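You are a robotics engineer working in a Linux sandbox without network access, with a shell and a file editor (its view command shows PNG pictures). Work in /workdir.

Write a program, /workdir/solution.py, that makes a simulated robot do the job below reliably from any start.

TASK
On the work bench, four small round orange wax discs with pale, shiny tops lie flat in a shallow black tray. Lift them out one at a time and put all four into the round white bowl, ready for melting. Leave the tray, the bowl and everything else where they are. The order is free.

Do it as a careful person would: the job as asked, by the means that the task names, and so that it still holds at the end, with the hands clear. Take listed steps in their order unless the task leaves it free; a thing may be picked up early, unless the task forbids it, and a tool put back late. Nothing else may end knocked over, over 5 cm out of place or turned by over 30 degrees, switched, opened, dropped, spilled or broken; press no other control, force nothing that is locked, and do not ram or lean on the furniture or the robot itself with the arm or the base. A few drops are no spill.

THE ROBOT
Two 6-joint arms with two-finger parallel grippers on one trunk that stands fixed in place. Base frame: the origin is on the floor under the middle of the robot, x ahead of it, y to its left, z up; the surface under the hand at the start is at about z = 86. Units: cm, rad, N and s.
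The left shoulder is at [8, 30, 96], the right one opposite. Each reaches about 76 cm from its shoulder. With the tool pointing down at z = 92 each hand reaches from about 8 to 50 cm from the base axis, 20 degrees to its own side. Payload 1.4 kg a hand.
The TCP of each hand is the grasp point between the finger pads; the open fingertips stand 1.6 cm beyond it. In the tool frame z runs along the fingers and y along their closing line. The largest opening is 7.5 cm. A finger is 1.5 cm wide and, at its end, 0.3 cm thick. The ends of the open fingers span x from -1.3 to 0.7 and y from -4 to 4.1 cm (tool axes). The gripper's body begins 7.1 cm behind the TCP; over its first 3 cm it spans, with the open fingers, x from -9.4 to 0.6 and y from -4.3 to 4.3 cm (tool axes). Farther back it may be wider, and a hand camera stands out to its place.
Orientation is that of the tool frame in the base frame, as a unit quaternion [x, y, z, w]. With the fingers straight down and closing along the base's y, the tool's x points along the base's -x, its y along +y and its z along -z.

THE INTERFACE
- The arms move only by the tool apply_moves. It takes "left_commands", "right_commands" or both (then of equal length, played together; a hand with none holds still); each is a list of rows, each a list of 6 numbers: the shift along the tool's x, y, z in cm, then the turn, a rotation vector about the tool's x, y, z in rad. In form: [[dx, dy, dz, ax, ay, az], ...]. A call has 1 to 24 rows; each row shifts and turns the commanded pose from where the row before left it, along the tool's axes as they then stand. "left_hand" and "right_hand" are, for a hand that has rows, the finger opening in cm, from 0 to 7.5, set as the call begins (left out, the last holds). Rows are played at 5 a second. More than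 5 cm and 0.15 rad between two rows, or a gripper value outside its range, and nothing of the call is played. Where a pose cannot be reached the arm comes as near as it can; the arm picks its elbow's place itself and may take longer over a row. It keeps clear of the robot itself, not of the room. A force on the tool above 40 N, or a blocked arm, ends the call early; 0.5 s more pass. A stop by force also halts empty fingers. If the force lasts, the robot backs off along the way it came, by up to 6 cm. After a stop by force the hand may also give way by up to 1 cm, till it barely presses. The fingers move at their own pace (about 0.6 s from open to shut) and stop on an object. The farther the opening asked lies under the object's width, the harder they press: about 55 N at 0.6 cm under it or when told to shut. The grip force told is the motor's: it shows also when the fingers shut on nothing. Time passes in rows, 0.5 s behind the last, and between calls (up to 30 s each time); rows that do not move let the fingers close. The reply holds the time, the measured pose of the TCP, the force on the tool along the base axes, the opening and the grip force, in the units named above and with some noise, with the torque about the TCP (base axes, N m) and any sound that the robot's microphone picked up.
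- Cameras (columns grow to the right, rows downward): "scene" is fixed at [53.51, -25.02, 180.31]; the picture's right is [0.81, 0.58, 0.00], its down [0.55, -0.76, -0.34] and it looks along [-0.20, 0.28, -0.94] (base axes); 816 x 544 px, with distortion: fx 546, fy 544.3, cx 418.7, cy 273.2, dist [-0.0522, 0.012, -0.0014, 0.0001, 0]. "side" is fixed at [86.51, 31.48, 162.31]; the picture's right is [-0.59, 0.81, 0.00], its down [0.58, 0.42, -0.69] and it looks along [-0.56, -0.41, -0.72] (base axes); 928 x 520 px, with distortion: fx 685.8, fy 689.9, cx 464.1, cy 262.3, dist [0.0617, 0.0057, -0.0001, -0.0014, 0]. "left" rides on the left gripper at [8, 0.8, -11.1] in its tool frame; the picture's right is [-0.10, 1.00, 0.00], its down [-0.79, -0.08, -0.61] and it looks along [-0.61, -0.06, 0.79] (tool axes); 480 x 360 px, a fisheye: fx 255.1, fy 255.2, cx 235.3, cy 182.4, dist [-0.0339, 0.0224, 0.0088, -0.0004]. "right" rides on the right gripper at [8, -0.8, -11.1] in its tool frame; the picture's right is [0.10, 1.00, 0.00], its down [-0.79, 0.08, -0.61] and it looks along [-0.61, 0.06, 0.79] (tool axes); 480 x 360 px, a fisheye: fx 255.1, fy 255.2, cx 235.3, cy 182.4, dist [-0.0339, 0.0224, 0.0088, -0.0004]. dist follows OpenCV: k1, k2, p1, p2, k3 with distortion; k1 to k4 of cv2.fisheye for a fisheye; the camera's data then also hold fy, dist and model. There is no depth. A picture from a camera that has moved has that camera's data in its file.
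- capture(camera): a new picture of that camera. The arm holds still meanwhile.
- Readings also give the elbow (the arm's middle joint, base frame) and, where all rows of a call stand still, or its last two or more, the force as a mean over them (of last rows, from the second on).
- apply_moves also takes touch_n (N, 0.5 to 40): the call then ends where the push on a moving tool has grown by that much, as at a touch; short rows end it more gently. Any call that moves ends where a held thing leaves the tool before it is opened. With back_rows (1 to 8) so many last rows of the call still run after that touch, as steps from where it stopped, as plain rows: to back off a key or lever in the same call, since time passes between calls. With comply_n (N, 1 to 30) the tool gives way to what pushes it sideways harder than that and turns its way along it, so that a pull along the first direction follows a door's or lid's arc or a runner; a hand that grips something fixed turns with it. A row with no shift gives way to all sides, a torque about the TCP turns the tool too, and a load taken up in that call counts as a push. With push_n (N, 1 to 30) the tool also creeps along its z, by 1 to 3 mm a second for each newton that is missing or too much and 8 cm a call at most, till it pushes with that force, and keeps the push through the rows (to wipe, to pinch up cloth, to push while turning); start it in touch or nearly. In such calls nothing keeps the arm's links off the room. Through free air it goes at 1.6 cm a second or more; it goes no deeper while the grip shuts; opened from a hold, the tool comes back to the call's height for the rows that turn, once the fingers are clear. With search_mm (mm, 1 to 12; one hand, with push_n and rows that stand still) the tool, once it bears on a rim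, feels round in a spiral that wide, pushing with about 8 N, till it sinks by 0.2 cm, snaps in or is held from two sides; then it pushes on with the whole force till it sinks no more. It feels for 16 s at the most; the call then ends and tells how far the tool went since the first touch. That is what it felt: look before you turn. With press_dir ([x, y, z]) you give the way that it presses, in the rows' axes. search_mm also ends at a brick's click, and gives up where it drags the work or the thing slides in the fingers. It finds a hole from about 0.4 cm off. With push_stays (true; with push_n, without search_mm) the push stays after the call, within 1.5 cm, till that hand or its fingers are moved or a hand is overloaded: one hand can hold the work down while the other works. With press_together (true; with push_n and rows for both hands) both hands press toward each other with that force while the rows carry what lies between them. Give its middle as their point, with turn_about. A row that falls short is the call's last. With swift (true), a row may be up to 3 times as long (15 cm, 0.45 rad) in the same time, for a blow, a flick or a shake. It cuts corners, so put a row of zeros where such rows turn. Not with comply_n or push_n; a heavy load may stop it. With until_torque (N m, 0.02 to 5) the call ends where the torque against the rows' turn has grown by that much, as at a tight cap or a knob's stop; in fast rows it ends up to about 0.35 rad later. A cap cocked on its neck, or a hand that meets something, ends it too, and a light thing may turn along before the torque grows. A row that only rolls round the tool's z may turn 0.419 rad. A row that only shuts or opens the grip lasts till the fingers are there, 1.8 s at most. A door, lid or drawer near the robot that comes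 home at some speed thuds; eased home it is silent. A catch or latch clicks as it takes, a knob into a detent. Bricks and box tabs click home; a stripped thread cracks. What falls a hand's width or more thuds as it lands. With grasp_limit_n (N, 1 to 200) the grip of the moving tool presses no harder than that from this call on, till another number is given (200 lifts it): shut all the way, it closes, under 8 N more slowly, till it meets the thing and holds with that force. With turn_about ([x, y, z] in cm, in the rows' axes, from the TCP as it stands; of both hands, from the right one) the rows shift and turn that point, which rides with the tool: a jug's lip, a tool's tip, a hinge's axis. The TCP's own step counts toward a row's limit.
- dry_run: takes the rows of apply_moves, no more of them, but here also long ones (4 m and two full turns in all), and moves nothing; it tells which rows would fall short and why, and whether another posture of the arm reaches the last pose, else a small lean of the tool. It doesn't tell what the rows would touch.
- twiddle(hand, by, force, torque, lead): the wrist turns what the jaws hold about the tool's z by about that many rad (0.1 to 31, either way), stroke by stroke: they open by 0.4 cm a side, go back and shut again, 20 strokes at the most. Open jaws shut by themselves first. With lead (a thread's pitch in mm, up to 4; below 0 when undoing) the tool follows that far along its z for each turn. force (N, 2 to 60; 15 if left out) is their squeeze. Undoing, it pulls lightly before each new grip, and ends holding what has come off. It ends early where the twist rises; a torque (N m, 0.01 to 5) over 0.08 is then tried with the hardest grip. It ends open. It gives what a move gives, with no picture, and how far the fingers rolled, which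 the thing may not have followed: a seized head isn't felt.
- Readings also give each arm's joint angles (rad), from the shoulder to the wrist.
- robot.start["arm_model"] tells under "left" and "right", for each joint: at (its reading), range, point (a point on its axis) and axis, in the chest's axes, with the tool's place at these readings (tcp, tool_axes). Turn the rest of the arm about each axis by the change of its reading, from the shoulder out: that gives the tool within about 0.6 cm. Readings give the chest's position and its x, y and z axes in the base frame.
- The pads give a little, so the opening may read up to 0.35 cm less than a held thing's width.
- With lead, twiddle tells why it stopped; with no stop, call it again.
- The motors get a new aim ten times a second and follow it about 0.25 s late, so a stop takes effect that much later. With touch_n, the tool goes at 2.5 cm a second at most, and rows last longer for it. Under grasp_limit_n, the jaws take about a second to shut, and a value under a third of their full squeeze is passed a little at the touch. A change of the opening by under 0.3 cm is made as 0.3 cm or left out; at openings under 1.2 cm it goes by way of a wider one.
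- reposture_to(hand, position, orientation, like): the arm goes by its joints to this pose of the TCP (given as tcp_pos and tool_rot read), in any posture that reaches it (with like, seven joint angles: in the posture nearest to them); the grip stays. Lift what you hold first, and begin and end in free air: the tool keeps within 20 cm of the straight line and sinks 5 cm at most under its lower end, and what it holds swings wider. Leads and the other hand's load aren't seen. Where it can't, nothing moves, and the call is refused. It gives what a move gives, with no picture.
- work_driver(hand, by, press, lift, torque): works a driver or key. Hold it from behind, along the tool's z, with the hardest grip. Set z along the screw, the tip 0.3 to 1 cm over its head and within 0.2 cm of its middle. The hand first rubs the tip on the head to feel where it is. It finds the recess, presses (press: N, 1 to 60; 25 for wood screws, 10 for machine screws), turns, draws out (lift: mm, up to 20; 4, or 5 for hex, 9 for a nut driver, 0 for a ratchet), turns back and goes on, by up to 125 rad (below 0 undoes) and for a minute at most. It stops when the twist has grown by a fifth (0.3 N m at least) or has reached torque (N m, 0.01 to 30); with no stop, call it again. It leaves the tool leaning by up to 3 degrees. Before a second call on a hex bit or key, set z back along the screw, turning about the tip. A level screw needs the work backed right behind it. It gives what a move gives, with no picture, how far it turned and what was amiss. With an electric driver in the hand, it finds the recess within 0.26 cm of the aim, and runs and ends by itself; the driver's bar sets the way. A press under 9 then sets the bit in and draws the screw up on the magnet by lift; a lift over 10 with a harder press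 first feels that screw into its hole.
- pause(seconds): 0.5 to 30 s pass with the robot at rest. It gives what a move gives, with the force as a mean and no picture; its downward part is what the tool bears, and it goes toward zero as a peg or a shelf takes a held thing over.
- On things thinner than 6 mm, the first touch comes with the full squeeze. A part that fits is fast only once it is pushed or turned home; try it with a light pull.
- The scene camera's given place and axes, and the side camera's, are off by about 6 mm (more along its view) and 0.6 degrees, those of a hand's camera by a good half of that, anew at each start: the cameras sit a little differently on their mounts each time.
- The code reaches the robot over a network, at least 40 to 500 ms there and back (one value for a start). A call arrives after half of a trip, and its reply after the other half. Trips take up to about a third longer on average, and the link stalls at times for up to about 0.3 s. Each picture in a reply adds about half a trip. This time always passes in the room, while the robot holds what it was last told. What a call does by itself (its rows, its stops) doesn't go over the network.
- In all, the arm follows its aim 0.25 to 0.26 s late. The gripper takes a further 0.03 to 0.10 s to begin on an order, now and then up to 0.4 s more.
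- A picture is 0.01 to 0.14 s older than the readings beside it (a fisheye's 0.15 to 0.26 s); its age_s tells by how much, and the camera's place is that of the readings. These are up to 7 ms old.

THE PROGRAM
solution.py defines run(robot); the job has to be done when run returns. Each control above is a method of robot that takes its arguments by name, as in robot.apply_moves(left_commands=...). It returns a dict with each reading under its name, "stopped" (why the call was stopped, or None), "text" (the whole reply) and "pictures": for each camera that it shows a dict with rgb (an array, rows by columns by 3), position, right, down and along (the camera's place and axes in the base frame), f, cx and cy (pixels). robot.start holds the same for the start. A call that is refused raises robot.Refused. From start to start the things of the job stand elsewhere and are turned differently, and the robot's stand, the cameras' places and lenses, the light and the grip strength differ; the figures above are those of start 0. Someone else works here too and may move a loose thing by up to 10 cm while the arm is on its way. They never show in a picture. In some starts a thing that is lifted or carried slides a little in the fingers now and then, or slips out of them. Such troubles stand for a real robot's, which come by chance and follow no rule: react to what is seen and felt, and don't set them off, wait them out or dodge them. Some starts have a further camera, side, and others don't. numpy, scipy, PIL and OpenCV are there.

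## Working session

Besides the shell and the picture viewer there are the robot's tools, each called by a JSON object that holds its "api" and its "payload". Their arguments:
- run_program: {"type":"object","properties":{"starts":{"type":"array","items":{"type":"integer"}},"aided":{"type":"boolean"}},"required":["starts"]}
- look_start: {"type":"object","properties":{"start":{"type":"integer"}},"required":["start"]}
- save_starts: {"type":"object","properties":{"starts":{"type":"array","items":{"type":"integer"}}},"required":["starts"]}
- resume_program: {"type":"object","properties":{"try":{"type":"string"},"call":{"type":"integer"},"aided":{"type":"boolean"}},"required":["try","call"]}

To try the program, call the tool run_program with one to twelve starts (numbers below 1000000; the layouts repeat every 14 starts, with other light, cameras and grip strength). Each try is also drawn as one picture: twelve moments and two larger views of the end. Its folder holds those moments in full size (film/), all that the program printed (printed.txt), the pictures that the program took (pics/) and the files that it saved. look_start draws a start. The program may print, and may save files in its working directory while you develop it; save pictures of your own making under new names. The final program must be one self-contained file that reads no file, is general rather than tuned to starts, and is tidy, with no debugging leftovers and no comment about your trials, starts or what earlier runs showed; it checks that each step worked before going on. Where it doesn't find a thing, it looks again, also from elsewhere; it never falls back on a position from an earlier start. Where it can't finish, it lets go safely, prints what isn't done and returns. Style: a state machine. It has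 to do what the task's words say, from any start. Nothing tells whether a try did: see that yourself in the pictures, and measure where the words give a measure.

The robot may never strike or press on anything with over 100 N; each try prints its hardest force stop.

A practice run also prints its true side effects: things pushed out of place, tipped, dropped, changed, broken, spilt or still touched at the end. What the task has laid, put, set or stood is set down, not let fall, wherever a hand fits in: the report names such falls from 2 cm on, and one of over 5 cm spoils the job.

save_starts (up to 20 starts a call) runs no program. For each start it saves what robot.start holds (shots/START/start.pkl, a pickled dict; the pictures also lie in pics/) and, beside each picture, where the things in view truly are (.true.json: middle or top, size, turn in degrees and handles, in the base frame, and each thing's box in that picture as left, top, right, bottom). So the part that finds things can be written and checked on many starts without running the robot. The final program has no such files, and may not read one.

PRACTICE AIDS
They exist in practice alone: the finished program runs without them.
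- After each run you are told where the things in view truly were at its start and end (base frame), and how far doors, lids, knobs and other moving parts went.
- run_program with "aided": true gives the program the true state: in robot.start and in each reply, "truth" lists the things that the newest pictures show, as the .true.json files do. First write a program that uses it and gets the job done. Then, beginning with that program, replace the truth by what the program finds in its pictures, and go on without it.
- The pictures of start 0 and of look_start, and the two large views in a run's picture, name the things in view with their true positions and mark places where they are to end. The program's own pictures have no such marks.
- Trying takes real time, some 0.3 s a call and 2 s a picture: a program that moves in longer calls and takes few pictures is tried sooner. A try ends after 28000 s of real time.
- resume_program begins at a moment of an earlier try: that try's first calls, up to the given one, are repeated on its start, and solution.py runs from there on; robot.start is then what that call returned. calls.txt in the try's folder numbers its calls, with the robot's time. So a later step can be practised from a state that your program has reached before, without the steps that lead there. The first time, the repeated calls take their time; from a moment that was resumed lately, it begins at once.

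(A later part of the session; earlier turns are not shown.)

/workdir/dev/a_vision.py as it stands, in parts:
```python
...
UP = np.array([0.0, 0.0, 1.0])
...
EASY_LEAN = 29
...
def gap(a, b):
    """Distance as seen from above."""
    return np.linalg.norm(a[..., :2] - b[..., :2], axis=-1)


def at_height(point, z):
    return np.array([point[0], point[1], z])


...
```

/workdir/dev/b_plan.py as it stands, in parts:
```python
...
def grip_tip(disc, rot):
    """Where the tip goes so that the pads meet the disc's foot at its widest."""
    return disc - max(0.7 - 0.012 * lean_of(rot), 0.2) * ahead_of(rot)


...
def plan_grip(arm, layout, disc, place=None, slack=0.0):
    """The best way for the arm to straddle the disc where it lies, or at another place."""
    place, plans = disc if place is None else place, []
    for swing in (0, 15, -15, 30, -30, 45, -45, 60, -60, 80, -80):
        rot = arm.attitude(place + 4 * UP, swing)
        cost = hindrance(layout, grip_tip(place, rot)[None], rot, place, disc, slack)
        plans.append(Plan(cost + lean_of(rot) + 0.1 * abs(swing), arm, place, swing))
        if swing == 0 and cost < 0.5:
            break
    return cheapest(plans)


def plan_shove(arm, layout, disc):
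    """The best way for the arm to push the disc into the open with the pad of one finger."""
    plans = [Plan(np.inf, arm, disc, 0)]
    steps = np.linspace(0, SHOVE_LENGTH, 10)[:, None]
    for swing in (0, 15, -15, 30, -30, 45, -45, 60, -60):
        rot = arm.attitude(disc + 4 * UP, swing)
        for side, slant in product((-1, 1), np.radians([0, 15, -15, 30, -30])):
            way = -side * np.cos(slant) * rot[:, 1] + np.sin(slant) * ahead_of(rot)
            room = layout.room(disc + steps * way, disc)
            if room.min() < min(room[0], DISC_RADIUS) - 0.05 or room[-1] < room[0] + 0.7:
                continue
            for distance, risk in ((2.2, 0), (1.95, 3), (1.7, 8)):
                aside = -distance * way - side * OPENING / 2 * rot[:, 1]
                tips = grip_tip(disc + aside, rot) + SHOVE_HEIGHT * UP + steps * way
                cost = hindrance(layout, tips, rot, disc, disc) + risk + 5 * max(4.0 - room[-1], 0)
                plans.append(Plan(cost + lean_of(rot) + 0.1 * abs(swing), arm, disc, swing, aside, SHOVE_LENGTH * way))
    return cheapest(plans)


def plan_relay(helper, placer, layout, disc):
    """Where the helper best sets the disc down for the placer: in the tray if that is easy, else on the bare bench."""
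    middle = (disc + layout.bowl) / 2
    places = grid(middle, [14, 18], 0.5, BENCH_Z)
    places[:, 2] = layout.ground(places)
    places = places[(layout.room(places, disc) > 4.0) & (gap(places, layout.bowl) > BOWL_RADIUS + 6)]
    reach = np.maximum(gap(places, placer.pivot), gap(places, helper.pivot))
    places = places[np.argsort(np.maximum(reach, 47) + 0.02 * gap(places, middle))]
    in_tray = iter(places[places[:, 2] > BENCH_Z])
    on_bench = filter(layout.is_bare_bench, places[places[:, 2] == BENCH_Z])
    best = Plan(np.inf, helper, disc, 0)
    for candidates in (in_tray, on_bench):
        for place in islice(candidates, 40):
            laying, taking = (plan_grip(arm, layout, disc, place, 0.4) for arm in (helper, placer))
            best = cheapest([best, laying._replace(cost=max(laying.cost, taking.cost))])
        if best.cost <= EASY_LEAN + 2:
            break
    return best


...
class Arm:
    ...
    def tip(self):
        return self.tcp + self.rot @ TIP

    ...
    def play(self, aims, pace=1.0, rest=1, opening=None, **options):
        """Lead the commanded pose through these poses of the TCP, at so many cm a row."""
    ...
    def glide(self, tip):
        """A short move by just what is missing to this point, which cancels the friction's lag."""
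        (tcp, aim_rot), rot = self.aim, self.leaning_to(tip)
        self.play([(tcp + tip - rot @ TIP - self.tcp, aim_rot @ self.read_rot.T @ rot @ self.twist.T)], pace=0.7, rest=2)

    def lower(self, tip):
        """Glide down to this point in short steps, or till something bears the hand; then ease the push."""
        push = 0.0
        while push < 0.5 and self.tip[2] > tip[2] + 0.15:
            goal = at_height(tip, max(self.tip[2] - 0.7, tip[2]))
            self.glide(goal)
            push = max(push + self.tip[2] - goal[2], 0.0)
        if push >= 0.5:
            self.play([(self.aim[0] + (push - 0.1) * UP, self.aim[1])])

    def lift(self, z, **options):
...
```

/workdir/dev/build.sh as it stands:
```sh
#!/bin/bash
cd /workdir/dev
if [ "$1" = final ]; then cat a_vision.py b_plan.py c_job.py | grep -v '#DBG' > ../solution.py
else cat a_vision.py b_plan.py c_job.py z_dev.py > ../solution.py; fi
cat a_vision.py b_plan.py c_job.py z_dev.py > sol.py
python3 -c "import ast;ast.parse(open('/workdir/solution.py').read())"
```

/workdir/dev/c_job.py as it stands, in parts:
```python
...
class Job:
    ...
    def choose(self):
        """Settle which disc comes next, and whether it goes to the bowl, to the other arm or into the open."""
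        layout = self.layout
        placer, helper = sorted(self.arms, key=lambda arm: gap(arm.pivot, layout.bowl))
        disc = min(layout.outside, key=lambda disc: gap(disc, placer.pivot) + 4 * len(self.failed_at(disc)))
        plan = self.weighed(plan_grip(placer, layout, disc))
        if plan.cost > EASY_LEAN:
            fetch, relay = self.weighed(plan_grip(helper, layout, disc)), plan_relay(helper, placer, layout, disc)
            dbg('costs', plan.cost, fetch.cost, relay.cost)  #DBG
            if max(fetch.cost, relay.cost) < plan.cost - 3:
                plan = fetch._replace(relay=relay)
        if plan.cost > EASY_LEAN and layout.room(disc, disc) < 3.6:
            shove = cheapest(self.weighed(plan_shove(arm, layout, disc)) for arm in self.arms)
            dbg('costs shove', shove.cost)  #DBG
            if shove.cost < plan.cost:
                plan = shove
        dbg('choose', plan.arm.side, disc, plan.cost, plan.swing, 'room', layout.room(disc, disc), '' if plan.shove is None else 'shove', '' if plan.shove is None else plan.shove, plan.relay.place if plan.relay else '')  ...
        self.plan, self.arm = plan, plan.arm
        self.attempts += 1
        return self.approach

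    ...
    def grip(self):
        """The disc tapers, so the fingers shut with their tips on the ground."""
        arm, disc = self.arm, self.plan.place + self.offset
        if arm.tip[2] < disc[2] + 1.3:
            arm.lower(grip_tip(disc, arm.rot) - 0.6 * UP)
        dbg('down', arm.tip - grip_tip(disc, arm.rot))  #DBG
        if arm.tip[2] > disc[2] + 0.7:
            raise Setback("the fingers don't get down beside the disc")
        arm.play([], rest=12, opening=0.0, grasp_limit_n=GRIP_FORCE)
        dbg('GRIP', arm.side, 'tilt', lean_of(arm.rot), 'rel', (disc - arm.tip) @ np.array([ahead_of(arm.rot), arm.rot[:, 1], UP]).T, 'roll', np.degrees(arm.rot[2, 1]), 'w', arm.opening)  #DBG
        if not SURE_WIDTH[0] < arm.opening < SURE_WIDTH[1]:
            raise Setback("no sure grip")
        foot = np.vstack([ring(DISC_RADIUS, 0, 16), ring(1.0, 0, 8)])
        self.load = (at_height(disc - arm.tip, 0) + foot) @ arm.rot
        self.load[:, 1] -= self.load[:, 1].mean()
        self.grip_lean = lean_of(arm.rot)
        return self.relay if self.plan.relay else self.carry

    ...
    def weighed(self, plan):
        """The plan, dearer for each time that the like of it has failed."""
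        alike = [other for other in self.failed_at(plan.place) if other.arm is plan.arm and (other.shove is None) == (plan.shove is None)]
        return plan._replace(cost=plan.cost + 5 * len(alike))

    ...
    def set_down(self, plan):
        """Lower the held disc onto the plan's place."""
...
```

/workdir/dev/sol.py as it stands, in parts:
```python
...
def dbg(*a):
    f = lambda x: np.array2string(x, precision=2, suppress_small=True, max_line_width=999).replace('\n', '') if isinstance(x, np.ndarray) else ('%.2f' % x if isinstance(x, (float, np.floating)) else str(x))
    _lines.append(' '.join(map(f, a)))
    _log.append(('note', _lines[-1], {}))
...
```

```bash
cd /workdir/dev; cat a_vision.py
```

```text
"""Lift four wax discs out of the black tray, one at a time, and set them into the white bowl.

The fixed camera gives the layout, the hand cameras guide the last centimetres. A disc that is
too far for the arm at the bowl is first moved within its reach by the other arm. One that lies
against a wall is first shoved clear with a fingertip.
Lengths are in cm. A disc's place is the middle of its foot, the bowl's the middle of its rim.
"""
from collections import namedtuple
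from itertools import chain, islice, product

import cv2
import numpy as np
from scipy.ndimage import map_coordinates
from scipy.optimize import least_squares
from scipy.spatial.transform import Rotation

UP = np.array([0.0, 0.0, 1.0])

# The things
DISC_COUNT = 4
DISC_RADIUS = 1.87
DISC_PROFILE = np.array([(DISC_RADIUS, 0.2), (1.81, 0.54), (1.70, 0.88), (1.52, 1.21), (1.31, 1.55)])  # radius, height
BENCH_Z = 86.0
FLOOR_Z = BENCH_Z + 0.4  # inside the tray and the bowl
TRAY_HALF = np.array([13.5, 8.5])
TRAY_WALL = 0.35
TRAY_RIM_Z = BENCH_Z + 2.0
BOWL_RADIUS = 7.5
BOWL_FLOOR_RADIUS = 4.35
BOWL_RIM_Z = BENCH_Z + 6.1
BOWL_DEPTH = BOWL_RIM_Z - FLOOR_Z
WORK_MIDDLE, WORK_HALF = np.array([52.0, 0.0]), np.array([24.0, 50.0])  # the part of the bench that is searched

# The robot; points are in the tool frame
UPPER_ARM, FOREARM, WRIST_LINK = 26.4, 25.2, 7.37
WRIST_BEND = np.radians(100)
WRIST = np.array([-4.3, 0.0, -16.7])
TIP = np.array([0.6, 0.0, 1.6])  # between the fingertips' lowest corners
CAMERA = np.array([8.0, 0.0, -11.1])
FINGER_EDGE = np.array([  # a finger's outline in the hand camera, y counted from the pad
    (-0.7, 0.09, 1.6), (-0.5, 0.06, 1.6), (-0.27, 0.04, 1.6), (-0.1, 0.03, 1.6), (0.1, 0.03, 1.6),
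    (0.25, 0.03, 1.6), (0.4, 0.04, 1.6), (0.55, 0.1, 1.6), (0.6, 0.2, 1.6), (0.6, 0.3, 1.53),
    (0.6, 0.36, 1.27), (0.6, 0.41, 1.06), (0.6, 0.46, 0.85), (0.6, 0.52, 0.6), (0.6, 0.58, 0.33),
    (0.6, 0.63, 0.05), (0.6, 0.67, -0.25)])

# The handling
LEAST_LEAN = 8  # degrees that the fingers lean away from the shoulder
EASY_LEAN = 29
LEAN_AHEAD, LEAN_UP = 2.4, 0.7  # degrees of lean for each cm of a glide
OPENING = 4.6
GRIP_FORCE = 15
SURE_WIDTH = (3.5, 3.85)  # a narrower grip sits on the disc's slope, a wider one holds something else too
SHOVE_HEIGHT, SHOVE_LENGTH = 0.5, 3.6
LOW_CARRY = 4.2
TRAVEL_Z = BOWL_RIM_Z + 3.5
MOST_ATTEMPTS = 30


# ---------------------------------------------------------------- geometry

def unit(v):
    return v / (np.linalg.norm(v, axis=-1, keepdims=True) + 1e-9)


def gap(a, b):
    """Distance as seen from above."""
    return np.linalg.norm(a[..., :2] - b[..., :2], axis=-1)


def at_height(point, z):
    return np.array([point[0], point[1], z])


def ramp(x, low, high):
    return np.clip((x - low) / (high - low), 0.0, 1.0)


def ring(radius, z, count):
    a = np.linspace(0, 2 * np.pi, count, endpoint=False)
    return np.stack([radius * np.cos(a), radius * np.sin(a), np.full(count, z)], axis=1)


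def grid(centre, half, step, z):
    hx, hy = np.broadcast_to(half, 2)
    x, y = np.meshgrid(np.arange(-hx, hx + 1e-6, step), np.arange(-hy, hy + 1e-6, step), indexing="ij")
    return np.stack([centre[0] + x.ravel(), centre[1] + y.ravel(), np.full(x.size, z)], axis=1)


def ahead_of(rot):
    """The level direction across the hand's closing line, toward which the fingers lean."""
    return unit(np.cross(rot[:, 1], UP))


def lean_of(rot):
    return np.degrees(np.arctan2(rot[:, 2] @ ahead_of(rot), -rot[2, 2]))


def disc_body(count=36):
    return np.vstack([ring(radius, z, count) for radius, z in DISC_PROFILE])


def hand_body():
    """Points on the open fingers, between their tips and under the gripper and its camera; from the tip, in tool axes."""
    back = np.r_[np.arange(0, 3, 0.4), 4.0, 5.1]
    width, thickness = np.interp(back, [0, 1.1], [-0.8, -1.3]), np.interp(back, [0, 2.6, 5.1], [0.33, 0.9, 1.7])
    fingers = [(x, side * (OPENING / 2 + y), TIP[2] - b) for b, w, t in zip(back, width, thickness)
               for x in (w, (w + TIP[0]) / 2, TIP[0]) for y in (0, t) for side in (-1, 1)]
    between = [(TIP[0], y, TIP[2]) for y in np.linspace(-OPENING / 2, OPENING / 2, 12)]
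    gripper = [(x, y, -7.1) for x in (-9.4, -4.5, 0.6) for y in (-5.8, 5.8)]
    camera = [(x, y, -8.8) for x in (6.0, 8.0, 10.0) for y in (-2.5, 0.0, 2.5)]
    return np.array(fingers + between + gripper + camera) - TIP


HAND = hand_body()


# ---------------------------------------------------------------- seeing

class View:
    """A picture with its camera, and how orange, black, white and glaring each pixel is."""

    def __init__(self, picture):
        self.rgb = np.asarray(picture["rgb"], np.float32)
        self.origin = np.array(picture["position"], float)
        self.axes = np.array([picture["right"], picture["down"], picture["along"]], float)
        self.focal = np.array([picture["f"], picture.get("fy", picture["f"])])
        self.centre = np.array([picture["cx"], picture["cy"]])
        self.dist = np.r_[picture.get("dist", []), np.zeros(5)]
        self.fisheye = picture.get("model") == "fisheye"
        self.smooth = cv2.GaussianBlur(self.rgb, (0, 0), 0.7)
        red, green, blue = np.moveaxis(np.log(self.smooth + 10), 2, 0)
        warmth = red - blue
        self.orange = np.clip(warmth, 0, 1.6)
        self.wood = np.median(warmth[warmth > np.percentile(warmth, 70)])
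        self.black = -self.orange - 0.5 * red
        self.white = np.minimum(blue, green) - np.clip(warmth, 0, 1)
        self.whitest = np.percentile(self.white, 99)
        self.glare = ramp(self.smooth.min(axis=2), 150, 200)

    def project(self, points):
        c = (points - self.origin) @ self.axes.T
        k = self.dist
        if self.fisheye:
            r = np.hypot(c[..., 0], c[..., 1]) + 1e-9
            t = np.minimum(np.arctan2(r, c[..., 2]), 1.6)
            t = t * (1 + t**2 * (k[0] + t**2 * (k[1] + t**2 * (k[2] + t**2 * k[3]))))
            xy = c[..., :2] * (t / r)[..., None]
        else:
            depth = np.maximum(c[..., 2], 1.0)
            x, y = np.clip(c[..., 0] / depth, -1.3, 1.3), np.clip(c[..., 1] / depth, -1.3, 1.3)
            r2 = x * x + y * y
            s = 1 + r2 * (k[0] + r2 * (k[1] + r2 * k[4]))
            xy = np.stack([x * s + 2 * k[2] * x * y + k[3] * (r2 + 2 * x * x),
                           y * s + 2 * k[3] * x * y + k[2] * (r2 + 2 * y * y)], axis=-1)
        return xy * self.focal + self.centre

    def sees(self, uv, margin=3):
        size = np.array(self.rgb.shape[1::-1])
        return np.all((uv >= margin) & (uv < size - margin), axis=-1)

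    def pixels_per_cm(self, point):
        return self.focal[0] / np.linalg.norm(point - self.origin)


def sample(image, uv):
    if image.ndim == 3:
        return np.stack([sample(image[..., c], uv) for c in range(3)], axis=-1)
    return map_coordinates(image, [uv[..., 1], uv[..., 0]], order=1, mode="nearest")


def peaks(points, score, least, apart, most):
    score, found = score.copy(), []
    while len(found) < most and score.max() > least:
        k = score.argmax()
        found.append((points[k], score[k]))
        score[gap(points, points[k]) < apart] = -np.inf
    return found


def soften(miss, scale):
    return np.sign(miss) * scale * np.sqrt(np.log1p((miss / scale) ** 2))


def find_edges(view, inner, outer, uv, normals, reach):
    """Along each normal: the pixel where `inner` drops to `outer`, and how steep the drop is."""
    def line(steps):
        return uv[:, None] + steps[..., None] * normals[:, None]

    steps = np.arange(-reach, reach + 0.01, 0.5)
    drop = sample(inner, line(steps - 1.75)) - sample(outer, line(steps + 1.75))
    best = np.argmax(drop * (1 - 0.35 * (steps / reach) ** 2), axis=1)
    offset = steps[best]
    for _ in range(2):
        colour = sample(view.rgb, line(offset[:, None] + np.linspace(-2.5, 2.5, 11)))
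        span = colour[:, 0] - colour[:, -1]
        share = np.einsum("nkc,nc->nk", colour - colour[:, -1:], span) / (np.sum(span**2, axis=1)[:, None] + 1)
        offset = offset + np.clip(0.5 * (np.clip(share, 0, 1).sum(axis=1) - 5.5), -1, 1)
    return uv + offset[:, None] * normals, drop[np.arange(len(uv)), best] * view.sees(uv)


def outward_normals(uv, tangents):
    normals = unit(tangents[:, ::-1] * [1, -1])
    return normals * np.sign(np.sum(normals * (uv - uv.mean(axis=0))))


def silhouette(view, points, count):
    """Points spread evenly round the outline of a convex body, and their normals in the picture."""
    uv = view.project(points)
    order = cv2.convexHull(uv.astype(np.float32), returnPoints=False).ravel()
    after = np.roll(order, -1)
    edges = uv[after] - uv[order]
    ends = np.r_[0, np.cumsum(np.linalg.norm(edges, axis=1))]
    along = (np.arange(count) + 0.5) / count * ends[-1]
    k = np.searchsorted(ends, along) - 1
    share = ((along - ends[k]) / (ends[k + 1] - ends[k]))[:, None]
    return points[order[k]] * (1 - share) + points[after[k]] * share, outward_normals(uv[order[k]], edges[k])


def locate_fingers(view, tcp, rot, opening):
    """The shift of the hand camera, in tool axes, that puts the fingers where it sees them, and the fit's quality."""
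    fingers = [tcp + ((FINGER_EDGE + [0, opening / 2, 0]) * [1, side, 1]) @ rot.T for side in (-1, 1)]
    normals = np.vstack([outward_normals(uv, np.gradient(uv, axis=0)) for uv in map(view.project, fingers)])
    points = np.vstack(fingers)
    dark = -np.log(view.smooth.max(axis=2) + 20)
    shifts = np.mgrid[-1.4:1.41:0.1, -1.4:1.41:0.1, -1.6:1.61:0.4].reshape(3, -1).T @ view.axes
    uv = view.project(points - shifts[:, None])
    contrast = np.clip(sample(dark, uv - 1.5 * normals) - sample(dark, uv + 2 * normals), -0.2, 0.3)
    shift = shifts[contrast.mean(axis=1).argmax()]

    def miss(shift):
        return np.sum((view.project(points - shift) - found) * normals, axis=1)

    for reach in (3, 2, 1.5):
        found, drop = find_edges(view, dark, dark, view.project(points - shift), normals, reach)
        weight = ramp(drop, 0.06, 0.16)
        shift = least_squares(lambda s: np.r_[weight * miss(s), s], shift, loss="soft_l1", f_scale=0.5).x
    return rot.T @ shift, np.mean(weight * (abs(miss(shift)) < 0.8))


def spot_discs(view, places, most=8):
    """Places among those given where an orange patch of a disc's size stands out, with a score, best first."""
    middle = places + 0.8 * UP
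    sight = unit(middle - view.origin)
    across = unit(np.cross(sight, UP))
    rise = abs(sight[:, 2:])
    upright = np.cross(across, sight) * np.minimum(DISC_RADIUS, 1.6 * rise + 0.7 * np.sqrt(1 - rise**2))
    uv = view.project(middle)
    axes = np.stack([view.project(middle + DISC_RADIUS * across) - uv, view.project(middle + upright) - uv], axis=1)
    inside = uv[:, None] + np.vstack([ring(0.78, 0, 14), ring(0.4, 0, 6)])[:, :2] @ axes
    around = uv[:, None] + ring(1.3, 0, 16)[:, :2] @ axes
    orange = sample(view.orange, inside)
    glare = sample(view.glare, inside) * (1 - ramp(sample(view.glare, around).mean(axis=1), 0.1, 0.4))[:, None]
    wax = np.percentile(orange, 70, axis=1)[:, None]
    filled = np.maximum(np.minimum(orange, wax), glare * wax).mean(axis=1)
    outside = np.sort(sample(view.orange, around), axis=1)
    score = filled - outside[:, 4:13].mean(axis=1) * 0.8 - outside[:, 13:].mean(axis=1) * 0.2
    score *= view.sees(inside, 0).all(axis=1) & (wax[:, 0] > view.wood + 0.25)
    return peaks(places, score, 0.2, 2.8, most)


def fit_disc(view, place):
    """Fit a disc's outline. Gives its place, its axis and the share of the outline that was found."""
    def pose(x, points):
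        return Rotation.from_rotvec(x[3:]).apply(points) + x[:3]

    def miss(x):
        return np.sum((view.project(pose(x, outline)) - found) * normals, axis=1)

    outer = abs(view.orange - np.median(sample(view.orange, view.project(place + ring(3.2, 0, 24)))))
    body, inner = disc_body(), np.maximum(outer, view.glare)
    x = guess = np.r_[place, 0, 0, 0]
    freedom = np.array([1.5, 1.5, 1.5, 0.08, 0.08, 0.08])
    for reach in np.maximum(view.pixels_per_cm(place) * np.array([0.45, 0.3, 0.15, 0.1]), 1.5):
        points, normals = silhouette(view, pose(x, body), 56)
        outline = Rotation.from_rotvec(-x[3:]).apply(points - x[:3])
        found, drop = find_edges(view, inner, outer, view.project(points), normals, reach)
        weight = ramp(drop, 0.06, 0.2)
        x = least_squares(lambda x: np.r_[weight * soften(miss(x), reach / 3), (x - guess) / freedom], x).x
    return x[:3], Rotation.from_rotvec(x[3:]).apply(UP), np.mean(weight * (abs(miss(x)) < 1.0))


def find_disc(view, expected, within):
    """The best fit of the disc that is nearest to the expected place, or None."""
    spots = spot_discs(view, grid(expected, within + 1, 0.25, expected[2]))
    if not spots:
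        return None
    spot = min((spot for spot, _ in spots), key=lambda spot: gap(spot, expected))
    sight = unit(spot + 0.8 * UP - view.origin)
    guesses = [spot + depth * sight + 0.4 * beyond * unit(sight * [1, 1, 0]) for depth in (-3, -1.5, 0, 1.5) for beyond in (0, 1)]
    place, axis, quality = max((fit_disc(view, guess) for guess in [expected] + guesses), key=lambda fit: fit[2])
    dbg('disc', place, 'd', place - expected, 'axis', np.degrees(axis[:2]), 'q', quality)  #DBG
    on_sight = place + sight * (expected[2] - place[2]) / sight[2]
    return (place, axis, quality) if quality > 0.5 and min(gap(place, expected), gap(on_sight, expected)) < within else None


def fit_bowl(view, place):
    """Fit the bowl's rim. Gives its middle and the share of it that was found."""
    def rim(x):
        return view.project(Rotation.from_rotvec([x[3], x[4], 0]).apply(ring(BOWL_RADIUS - 0.04, 0, 72)) + x[:3])

    def miss(x):
        return np.sum((rim(x) - found) * normals, axis=1)

    x = guess = np.r_[place, 0, 0]
    scale = view.pixels_per_cm(place)
    freedom = np.array([3.0, 3.0, 1.5, 0.05, 0.05] if view.fisheye else [3.0, 3.0, 0.1, 0.003, 0.003])
    for reach in np.maximum(scale * np.array([0.9, 0.6, 0.3, 0.15, 0.1]), 1.5):
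        uv = rim(x)
        normals = outward_normals(uv, np.roll(uv, 1, axis=0) - np.roll(uv, -1, axis=0))
        found, drop = find_edges(view, view.white, view.white, uv, normals, reach)
        weight = ramp(drop, 0.08, 0.25)
        x = least_squares(lambda x: np.r_[weight * soften(miss(x), reach / 3), (x - guess) / freedom], x).x
    return x[:3], np.mean(weight * (abs(miss(x)) < max(1.2, 0.1 * scale)))


def find_bowl(view, places):
    """The white bowl, searched among the places given, or None."""
    inside, around = (view.project(places[:, None] + ring(BOWL_RADIUS + d, 0, 32)) for d in (-0.9, 0.9))
    white = sample(view.white, inside)
    contrast = np.clip(white - sample(view.white, around), -0.2, 0.5) * view.sees(around)
    score = np.mean(contrast * ramp(white, view.whitest - 1.0, view.whitest - 0.5), axis=1)
    fits = [fit_bowl(view, place) for place, _ in peaks(places, score, 0.08, 4.0, 3)]
    place, quality = max(fits, key=lambda fit: fit[1], default=(None, 0.0))
    dbg('bowl', place, quality)  #DBG
    return place if quality > 0.5 else None


def fit_tray(view, middle, heading):
    """Fit the tray's outline. Gives its middle, its turn and the share of the outline that was found."""
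    def pose(x, points):
        return Rotation.from_euler("z", x[2]).apply(points) + at_height(x, 0)

    def miss(x):
        return np.sum((view.project(pose(x, outline)) - found) * normals, axis=1)

    body = np.vstack([ring(1.2, 0, 16) + at_height((TRAY_HALF - 1.2 - inset) * corner, z)
                      for inset, z in ((0.0, TRAY_RIM_Z), (0.35, BENCH_Z + 0.2)) for corner in product((-1, 1), repeat=2)])
    x = np.r_[middle[:2], heading]
    for reach in np.maximum(view.pixels_per_cm(middle) * np.array([1.5, 0.8, 0.4, 0.2]), 1.5):
        points, normals = silhouette(view, pose(x, body), 100)
        outline = Rotation.from_euler("z", -x[2]).apply(points - at_height(x, 0))
        found, drop = find_edges(view, view.black, view.black, view.project(points), normals, reach)
        weight = ramp(drop, 0.08, 0.25)
        x = least_squares(lambda x: weight * soften(miss(x), reach / 3), x).x
    quality = np.mean(weight * (abs(miss(x)) < max(1.2, 0.25 * view.pixels_per_cm(middle))))
    return at_height(x, FLOOR_Z), Rotation.from_euler("z", x[2]).as_matrix(), quality


def find_tray(view, places):
    """The black tray's middle and turn, searched among the places given, or None."""
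    a, b = np.linspace(-0.88, 0.88, 14), np.linspace(-0.82, 0.82, 9)
    outward = np.array([(0, s) for s in (-1, 1) for _ in a] + [(s, 0) for s in (-1, 1) for _ in b])
    rim = np.array([(t, s) for s in (-1, 1) for t in a] + [(s, t) for s in (-1, 1) for t in b]) * TRAY_HALF
    guesses = []
    for heading in np.radians(np.arange(0, 180, 6)):
        turn = Rotation.from_euler("z", heading).as_matrix()[:, :2].T
        inside, around = (sample(view.black, view.project(places[:, None] + (rim + d * outward) @ turn)) for d in (-0.6, 1.4))
        score = np.clip(inside - around, -0.2, 0.7).mean(axis=1)
        guesses.append((score.max(), places[score.argmax()], heading))
    middle, turn, quality = fit_tray(view, *max(guesses, key=lambda guess: guess[0])[1:])
    dbg('tray', middle, np.degrees(np.arctan2(turn[1, 0], turn[0, 0])), quality)  #DBG
    return (middle, turn) if quality > 0.45 else None
```

```bash
cd /workdir; ls runs | tail -20; cat dev/t_sum.py; cd dev; python3 t_sum.py ../runs/010_start12 2>&1 | tail -50
```

```text
002_start0
003_start0
004_start0
004_start12
004_start15
006_start0
006_start12
006_start15
007_start0
008_start0
009_start0
009_start12
009_start15
009_start2
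010_start0
010_start12
010_start3
import sys,re
import numpy as np
for r in sys.argv[1:]:
    L=[l.rstrip() for l in open(f'../runs/{r}/trace.txt')]
    k=[i for i,l in enumerate(L) if l.startswith('SETUP')]
    if k: print(L[k[0]]); L=L[k[0]:]
    print('==',r); tray=None; line=''; tr=None; calls=0
    for i,l in enumerate(L):
        if 'truth' in l: tr=l
        m=re.search(r'make\[([^\]]*)\]',l)
        if m: tray=np.array(m.group(1).split(','),float)
        if l.startswith('choose'):
            print(line); t=l.split(None,2); 
            p=np.array(re.search(r'\[([^\]]*)\]',l).group(1).split(),float)
            D=[np.array(x.split(','),float) for x in re.findall(r'wax \[([^\]]*)\]',tr)] if tr else []
            rel=(min(D,key=lambda d:np.linalg.norm((d-p)[:2]))-tray)[:2].round(1) if D else p[:2]
            rest=re.sub(r'\s+',' ',l[l.index(']')+1:]); rest=re.sub(r'\[[^\]]* 86\.4\d* ?\]','>T',rest); rest=re.sub(r'\[[^\]]* 86\. *\]','>B',rest)
            line='%s %s%s'%(t[1][0],rel,re.sub(r'(\d\.\d)\d',r'\1',rest))
        if l.startswith('GRIP'): t=l.split(); line+=' | l%.0f w%s'%(float(t[3]),t[-1])
        if l.startswith('down'): line+=' dz%.1f'%float(l.strip(']').split()[-1])
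        if l.startswith('disc') and float(l.split()[-1])<0.85: line+=' q'+l.split()[-1][1:]
        if l.startswith('mv') and 'held thing' in l: line+=' LOST'
        if 'SHORT' in l: line+=' SHORT'
        if l.startswith('SOUND'): line+=' '+l
        if l=='STATE lay_in_bowl': line+=' BOWL'
    print(line)
SETUP DONE 153
== ../runs/010_start12

r [-5.4 11.3] 54.0 -15 room 1.8 shove [ 2.6 -2.4 -0. ] dz0.6
l [-5.2 11.1] 57.5 45 room 2.0 shove [ 2.3 -2.7 -0. ] q.81 dz-0.3
r [-3.7  9.7] 35.0 0 room 3.2 >B dz-0.1 | l27 w3.60 dz1.3
l [-9.2 18.3] 17.0 0 room 4.7 q.83 q.83 dz0.0 | l10 w3.66 BOWL dz-0.0
l [ 1.5 10.4] 37.0 0 room 2.7 shove [-3.1 -1.7 -0. ] dz-0.2
l [-0.7  8. ] 35.0 0 room 5.0 dz-0.1 | l38 w3.66 BOWL dz-0.2
r [ -2.  -10.9] 22.1 15 room 2.5 shove [-2.8 2.1 0. ] dz0.0
r [-3.2 -8.4] 15.0 0 room 4.9 >T dz-0.1 | l16 w3.69 dz0.1
l [-4.3  8.3] 29.0 0 room 4.0 dz1.7
r [-4.3  8.3] 27.0 0 room 4.0 >T q.84 dz-0.0 | l25 w3.66 dz-0.0
r [-3.7  9. ] 27.0 0 room 4.0 >T dz0.0 | l25 w3.66 dz0.0
r [-4.2  8.5] 26.0 0 room 4.1 >T dz-0.0 | l25 w3.66 dz2.8
r [-5.1  8. ] 24.0 0 room 3.2 >T q.84 dz0.0 | l23 w3.69 dz1.8
r [-4.2  7.9] 26.0 0 room 4.2 >T dz-0.0 | l24 w3.66 dz0.5
r [-4.3  8.5] 26.0 0 room 4.0 >T dz-0.1 | l25 w3.66 dz-0.1
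r [-3.8  8.1] 27.0 0 room 4.5 >T dz-0.0 | l26 w3.69 dz0.5
r [-4.4  8.7] 26.0 0 room 3.7 >T dz-0.1 | l25 w3.66 dz-0.1
r [-4.   8.5] 26.0 0 room 4.3 >T dz-0.0 | l25 w3.66 dz2.3
r [-3.9  9.1] 28.0 0 room 3.9 >T dz0.3 | l27 w3.66 dz0.1
r [-4.3  8.6] 26.0 0 room 4.0 >T dz-0.0 | l25 w3.66 dz0.2
r [-4.1  8.6] 26.0 0 room 4.1 >T dz0.0 | l25 w3.66 dz-0.1
r [-4.   8.9] 27.0 0 room 4.2 >T dz-0.0 | l27 w3.66 dz0.2
r [-3.8  8.1] 26.0 0 room 4.4 >T dz0.0 | l25 w3.66 dz2.5
r [-3.6  9.2] 28.0 0 room 3.9 >T dz-0.0 | l27 w3.66 dz0.1
r [-3.9  8.8] 27.0 0 room 4.3 >T dz-0.0 | l26 w3.69 dz0.0
r [-3.8  8.5] 27.0 0 room 4.4 >T dz0.1 | l27 w3.36
l [-3.4  8.4] 35.0 0 room 4.6 dz-0.1 | l32 w3.66 BOWL dz-0.0
r [  4.7 -11.3] 41.0 15 room 2.2 shove [-2.8 2.2 0. ] dz0.7
r [  4.7 -11.3] 43.6 15 room 2.2 shove [-2.8 2.2 0. ] dz0.4
r [ 3.4 -9.1] 27.0 0 room 4.3 >T dz0.0 | l28 w3.66 dz0.1
```

```bash
cd /workdir; f=runs/010_start12/trace.txt; grep -n "^down" $f | awk '{print}' | sed -n 1,200p | awk -F'[][]' '{n=split($2,a," "); if (a[n]>1.0) print}' ; 
```

```text
154:down [0.19 0.05 2.6 ]
206:down [0.04 0.06 2.27]
333:down [-0.04 -0.09  1.27]
586:down [ 0.03 -0.22  1.72]
718:down [0.07 0.08 2.78]
762:down [0.07 0.01 1.75]
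986:down [0.   0.1  2.28]
1210:down [0.09 0.12 2.46]
```

```bash
cd /workdir; f=runs/010_start12/trace.txt; for n in 333 586 718 762 1210; do echo ---; sed -n "$((n-9)),$((n+1))p" $f | grep -v truth | cut -c1-190; done
```

```text
---
mv r 326.80 tip [54.38 -3.53 86.4 ] lag [0.1  0.02 0.66] tilt 27.01 w 3.60 9.90 F [-5.5 -2.7  0.2]  
GRIP right tilt 27.01 rel [ 0.37 -0.08  0.02] roll -0.14 w 3.60
STATE relay
mv r 328.70 tip [54.26 -3.6  89.29] lag [-0.09 -0.05 -0.95] tilt 28.61 w 3.60 10.50 F [12.9  7.   2.2]  
mv r 330.60 tip [49.01  4.8  89.69] lag [ 0.03  0.16 -0.55] tilt 30.09 w 3.60 10.40 F [5.9 2.9 0.5]  
mv r 332.50 tip [49.04  4.67 88.39] lag [0.03 0.16 0.29] tilt 29.42 w 3.60 10.10 F [-2.6 -2.6  0.8]  
mv r 333.80 tip [48.85  4.56 87.55] lag [-0.12  0.07  0.15] tilt 28.83 w 3.60 9.90 F [-1.1 -1.7 -0.1]  
mv r 335.20 tip [49.13  4.67 87.35] lag [0.   0.08 0.65] tilt 29.21 w 3.60 10.60 F [ 0.  -0.4  1.9]  
mv r 336.30 tip [48.96  4.56 87.32] lag [-0.16 -0.02  0.22] tilt 28.84 w 3.60 10.30 F [-6.2 -4.9 -1. ]  
down [-0.04 -0.09  1.27]
STATE withdraw
---
disc [53.74 -5.96 87.81] d [ 0.11 -1.84  1.41] axis [-0.41 -0.32] q 1.00
mv l 540.30 tip [53.2  -5.71 89.42] lag [0.08 0.24 0.18] tilt 32.53 w 4.56 0.10 F [ 2.2 -1.5  0.9]  
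disc [53.81 -6.06 87.83] d [ 0.11 -0.06  0.01] axis [-0.21  0.98] q 1.00
mv l 542.20 tip [53.46 -5.89 89.27] lag [-0.01  0.16  0.74] tilt 32.33 w 4.56 0.00 F [-4.2  3.4  0.6]  
mv l 543.30 tip [53.56 -6.   89.53] lag [0.08 0.05 0.54] tilt 32.71 w 4.56 0.10 F [-5.9  4.9 -1. ]  
disc [53.76 -5.96 87.81] d [-0.04  0.04 -0.  ] axis [ 0.21 -0.2 ] q 0.96
STATE grip
down [ 0.03 -0.22  1.72]
STATE withdraw
---
down [ 0.02 -0.01 -0.02]
mv r 651.70 tip [54.06 -5.07 86.38] lag [0.08 0.09 0.55] tilt 25.46 w 3.66 14.30 F [-3.7 -2.4  0.5]  
GRIP right tilt 25.46 rel [ 0.3  -0.09  0.03] roll -0.08 w 3.66
STATE relay
mv r 653.70 tip [54.   -5.1  89.38] lag [-0.03 -0.02 -1.27] tilt 27.36 w 3.66 14.40 F [ 1.4  0.7 -1.6]  
mv r 654.80 tip [54.18 -5.16 89.51] lag [-0.18 -0.05 -1.14] tilt 27.74 w 3.66 14.90 F [4.8 2.2 0.5]  
mv r 656.50 tip [54.49 -5.03 88.67] lag [-0.12 -0.   -0.44] tilt 28.34 w 3.66 14.90 F [ 2.7  0.3 -0.5]  
mv r 657.90 tip [54.52 -4.98 88.75] lag [-0.01  0.09  0.34] tilt 28.25 w 3.66 14.30 F [0.4 0.6 0.3]  
mv r 659.00 tip [54.47 -5.01 89.24] lag [-0.06  0.06  0.15] tilt 28.01 w 3.66 14.30 F [-6.4 -3.  -2. ]  
down [0.07 0.08 2.78]
STATE withdraw
---
mv r 687.80 tip [53.39 -5.97 86.39] lag [0.14 0.06 0.67] tilt 23.24 w 3.69 15.30 F [-5.6 -1.6 -0.9]  
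GRIP right tilt 23.24 rel [ 0.28  0.13 -0.02] roll -0.24 w 3.69
STATE relay
mv r 689.90 tip [53.26 -5.99 89.59] lag [-0.1 -0.  -1.1] tilt 25.08 w 3.69 15.00 F [ 2.4  0.7 -1.7]  
mv r 691.00 tip [54.45 -5.42 89.92] lag [-0.09  0.07 -0.76] tilt 28.86 w 3.69 15.00 F [ 2.3  1.7 -0.5]  
mv r 692.60 tip [54.47 -5.48 88.77] lag [-0.22  0.05  0.01] tilt 28.81 w 3.69 15.10 F [2.9 2.1 0.6]  
mv r 694.10 tip [54.69 -5.43 88.53] lag [-0.11  0.09  0.47] tilt 29.16 w 3.69 15.20 F [1.9 1.2 1.4]  
mv r 695.60 tip [54.73 -5.4  88.09] lag [0.03 0.16 0.73] tilt 28.68 w 3.69 14.80 F [-2.4 -1.   0.8]  
mv r 696.60 tip [54.64 -5.46 88.24] lag [-0.05  0.11  0.26] tilt 28.30 w 3.69 15.10 F [-7.2 -2.7 -1.5]  
down [0.07 0.01 1.75]
STATE withdraw
---
down [0.01 0.02 0.03]
mv r 1083.20 tip [54.52 -5.74 86.41] lag [-0.15  0.03  0.67] tilt 25.12 w 3.66 12.80 F [-4.6 -1.8  0.7]  
GRIP right tilt 25.12 rel [ 0.38  0.05 -0.02] roll 0.14 w 3.66
STATE relay
mv r 1085.30 tip [54.22 -5.76 89.19] lag [-0.25 -0.   -1.44] tilt 26.20 w 3.66 11.90 F [ 4.2  2.6 -2.1]  
mv r 1086.40 tip [53.92 -5.05 89.76] lag [-0.17 -0.16 -0.88] tilt 28.06 w 3.66 13.10 F [6.1 3.3 0.1]  
mv r 1088.00 tip [54.05 -4.85 89.07] lag [-0.25 -0.13  0.25] tilt 28.25 w 3.66 12.40 F [-6.2 -2.6 -1.1]  
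mv r 1089.50 tip [54.32 -4.72 88.95] lag [-0.07  0.03  0.83] tilt 28.74 w 3.66 13.30 F [-0.2  0.   1. ]  
mv r 1090.60 tip [54.2  -4.76 88.9 ] lag [-0.18 -0.01  0.3 ] tilt 28.41 w 3.66 12.80 F [-4.9 -3.  -1. ]  
down [0.09 0.12 2.46]
STATE withdraw
```

```bash
cd /workdir/dev; mkdir -p old/v11; cp a_vision.py b_plan.py c_job.py old/v11/
python3 - <<'EOF'
import re
def sub(f, a, b):
    s = open(f).read(); assert s.count(a) == 1, (f, a, s.count(a)); open(f, 'w').write(s.replace(a, b))
sub('b_plan.py', '''    def lower(self, tip):
        """Glide down to this point in short steps, or till something bears the hand; then ease the push."""
        push = 0.0
        while push < 0.5 and self.tip[2] > tip[2] + 0.15:
            goal = at_height(tip, max(self.tip[2] - 0.7, tip[2]))
            self.glide(goal)
            push = max(push + self.tip[2] - goal[2], 0.0)
        if push >= 0.5:
            self.play([(self.aim[0] + (push - 0.1) * UP, self.aim[1])])
''', '''    def lower(self, tip, beyond=0.0):
        """Glide down in short steps, at most so far beyond this point; ease the push if something bears the hand."""
        push, lowest = 0.0, tip[2] - beyond
        while self.tip[2] > lowest + 0.15:
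            goal = at_height(tip, max(self.tip[2] - 0.7, lowest))
            self.glide(goal)
            push = max(push + self.tip[2] - goal[2], 0.0)
            arrived = self.tip[2] < tip[2] + 0.4
            blocked = self.tcp[2] - self.aim[0][2] > FRICTION_LAG or push > 2 * FRICTION_LAG
            if push > 0.5 and (arrived or blocked):
                dbg('stop', 'arrived' if arrived else 'BLOCKED', self.tip[2] - tip[2], push, self.tcp[2] - self.aim[0][2])  #DBG
                self.play([(self.aim[0] + (push - 0.1) * UP, self.aim[1])])
                return
''')
sub('a_vision.py', '''OPENING = 4.6
''', '''FRICTION_LAG = 1.2  # how far the joints' friction alone may keep the hand above its aim
OPENING = 4.6
''')
sub('c_job.py', "arm.lower(grip_tip(disc, arm.rot) - 0.6 * UP)", "arm.lower(grip_tip(disc, arm.rot), beyond=0.6)")
sub('b_plan.py', "45, -45, 60, -60, 80, -80):", "45, -45, 60, -60):")
sub('b_plan.py', "def plan_relay(helper, placer, layout, disc):", "def plan_relay(helper, placer, layout, disc, weighed):")
sub('b_plan.py', "laying, taking = (plan_grip(arm, layout, disc, place, 0.4) for arm in (helper, placer))", "laying, taking = (weighed(plan_grip(arm, layout, disc, place, 0.4)) for arm in (helper, placer))")
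sub('c_job.py', '''        if plan.cost > EASY_LEAN:
            fetch, relay = self.weighed(plan_grip(helper, layout, disc)), plan_relay(helper, placer, layout, disc)
''', '''        just_relayed = self.plan and self.plan.relay and gap(disc, self.plan.relay.place) < 2
        if plan.cost > EASY_LEAN and not just_relayed:
            fetch = self.weighed(plan_grip(helper, layout, disc))
            relay = plan_relay(helper, placer, layout, disc, self.weighed)
''')
EOF
grep -n "self.plan" c_job.py
```

```text
14:        self.layout = self.plan = None
30:                if self.plan and self.load is None:
31:                    self.failed.append(self.plan)
68:        just_relayed = self.plan and self.plan.relay and gap(disc, self.plan.relay.place) < 2
81:        self.plan, self.arm = plan, plan.arm
87:        arm, plan = self.arm, self.plan
100:        arm, plan = self.arm, self.plan
113:        arm, disc = self.arm, self.plan.place + self.offset
127:        return self.relay if self.plan.relay else self.carry
130:        self.set_down(self.plan.relay)
134:        self.set_down(self.plan)
182:        self.plan = self.load = None
```

```bash
cd /workdir/dev
python3 - <<'EOF'
def sub(f, a, b):
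    s = open(f).read(); assert s.count(a) == 1, (f, a, s.count(a)); open(f, 'w').write(s.replace(a, b))
sub('c_job.py', "        just_relayed = self.plan and self.plan.relay and gap(disc, self.plan.relay.place) < 2\n", "        just_relayed, self.relayed = self.relayed is not None and gap(disc, self.relayed) < 2, None\n")
sub('c_job.py', "        self.layout = self.plan = None\n", "        self.layout = self.plan = None\n        self.relayed = None  # where a disc has just been set down for the other arm\n")
sub('c_job.py', "        self.set_down(self.plan.relay)\n", "        self.set_down(self.plan.relay)\n        self.relayed = self.plan.relay.place\n")
sub('t_sum.py', "        if 'SHORT' in l:", "        if l.startswith('stop BLOCKED'): line+=' BLK'\n        if 'SHORT' in l:")
EOF
./build.sh
```

```text
(no output)
```

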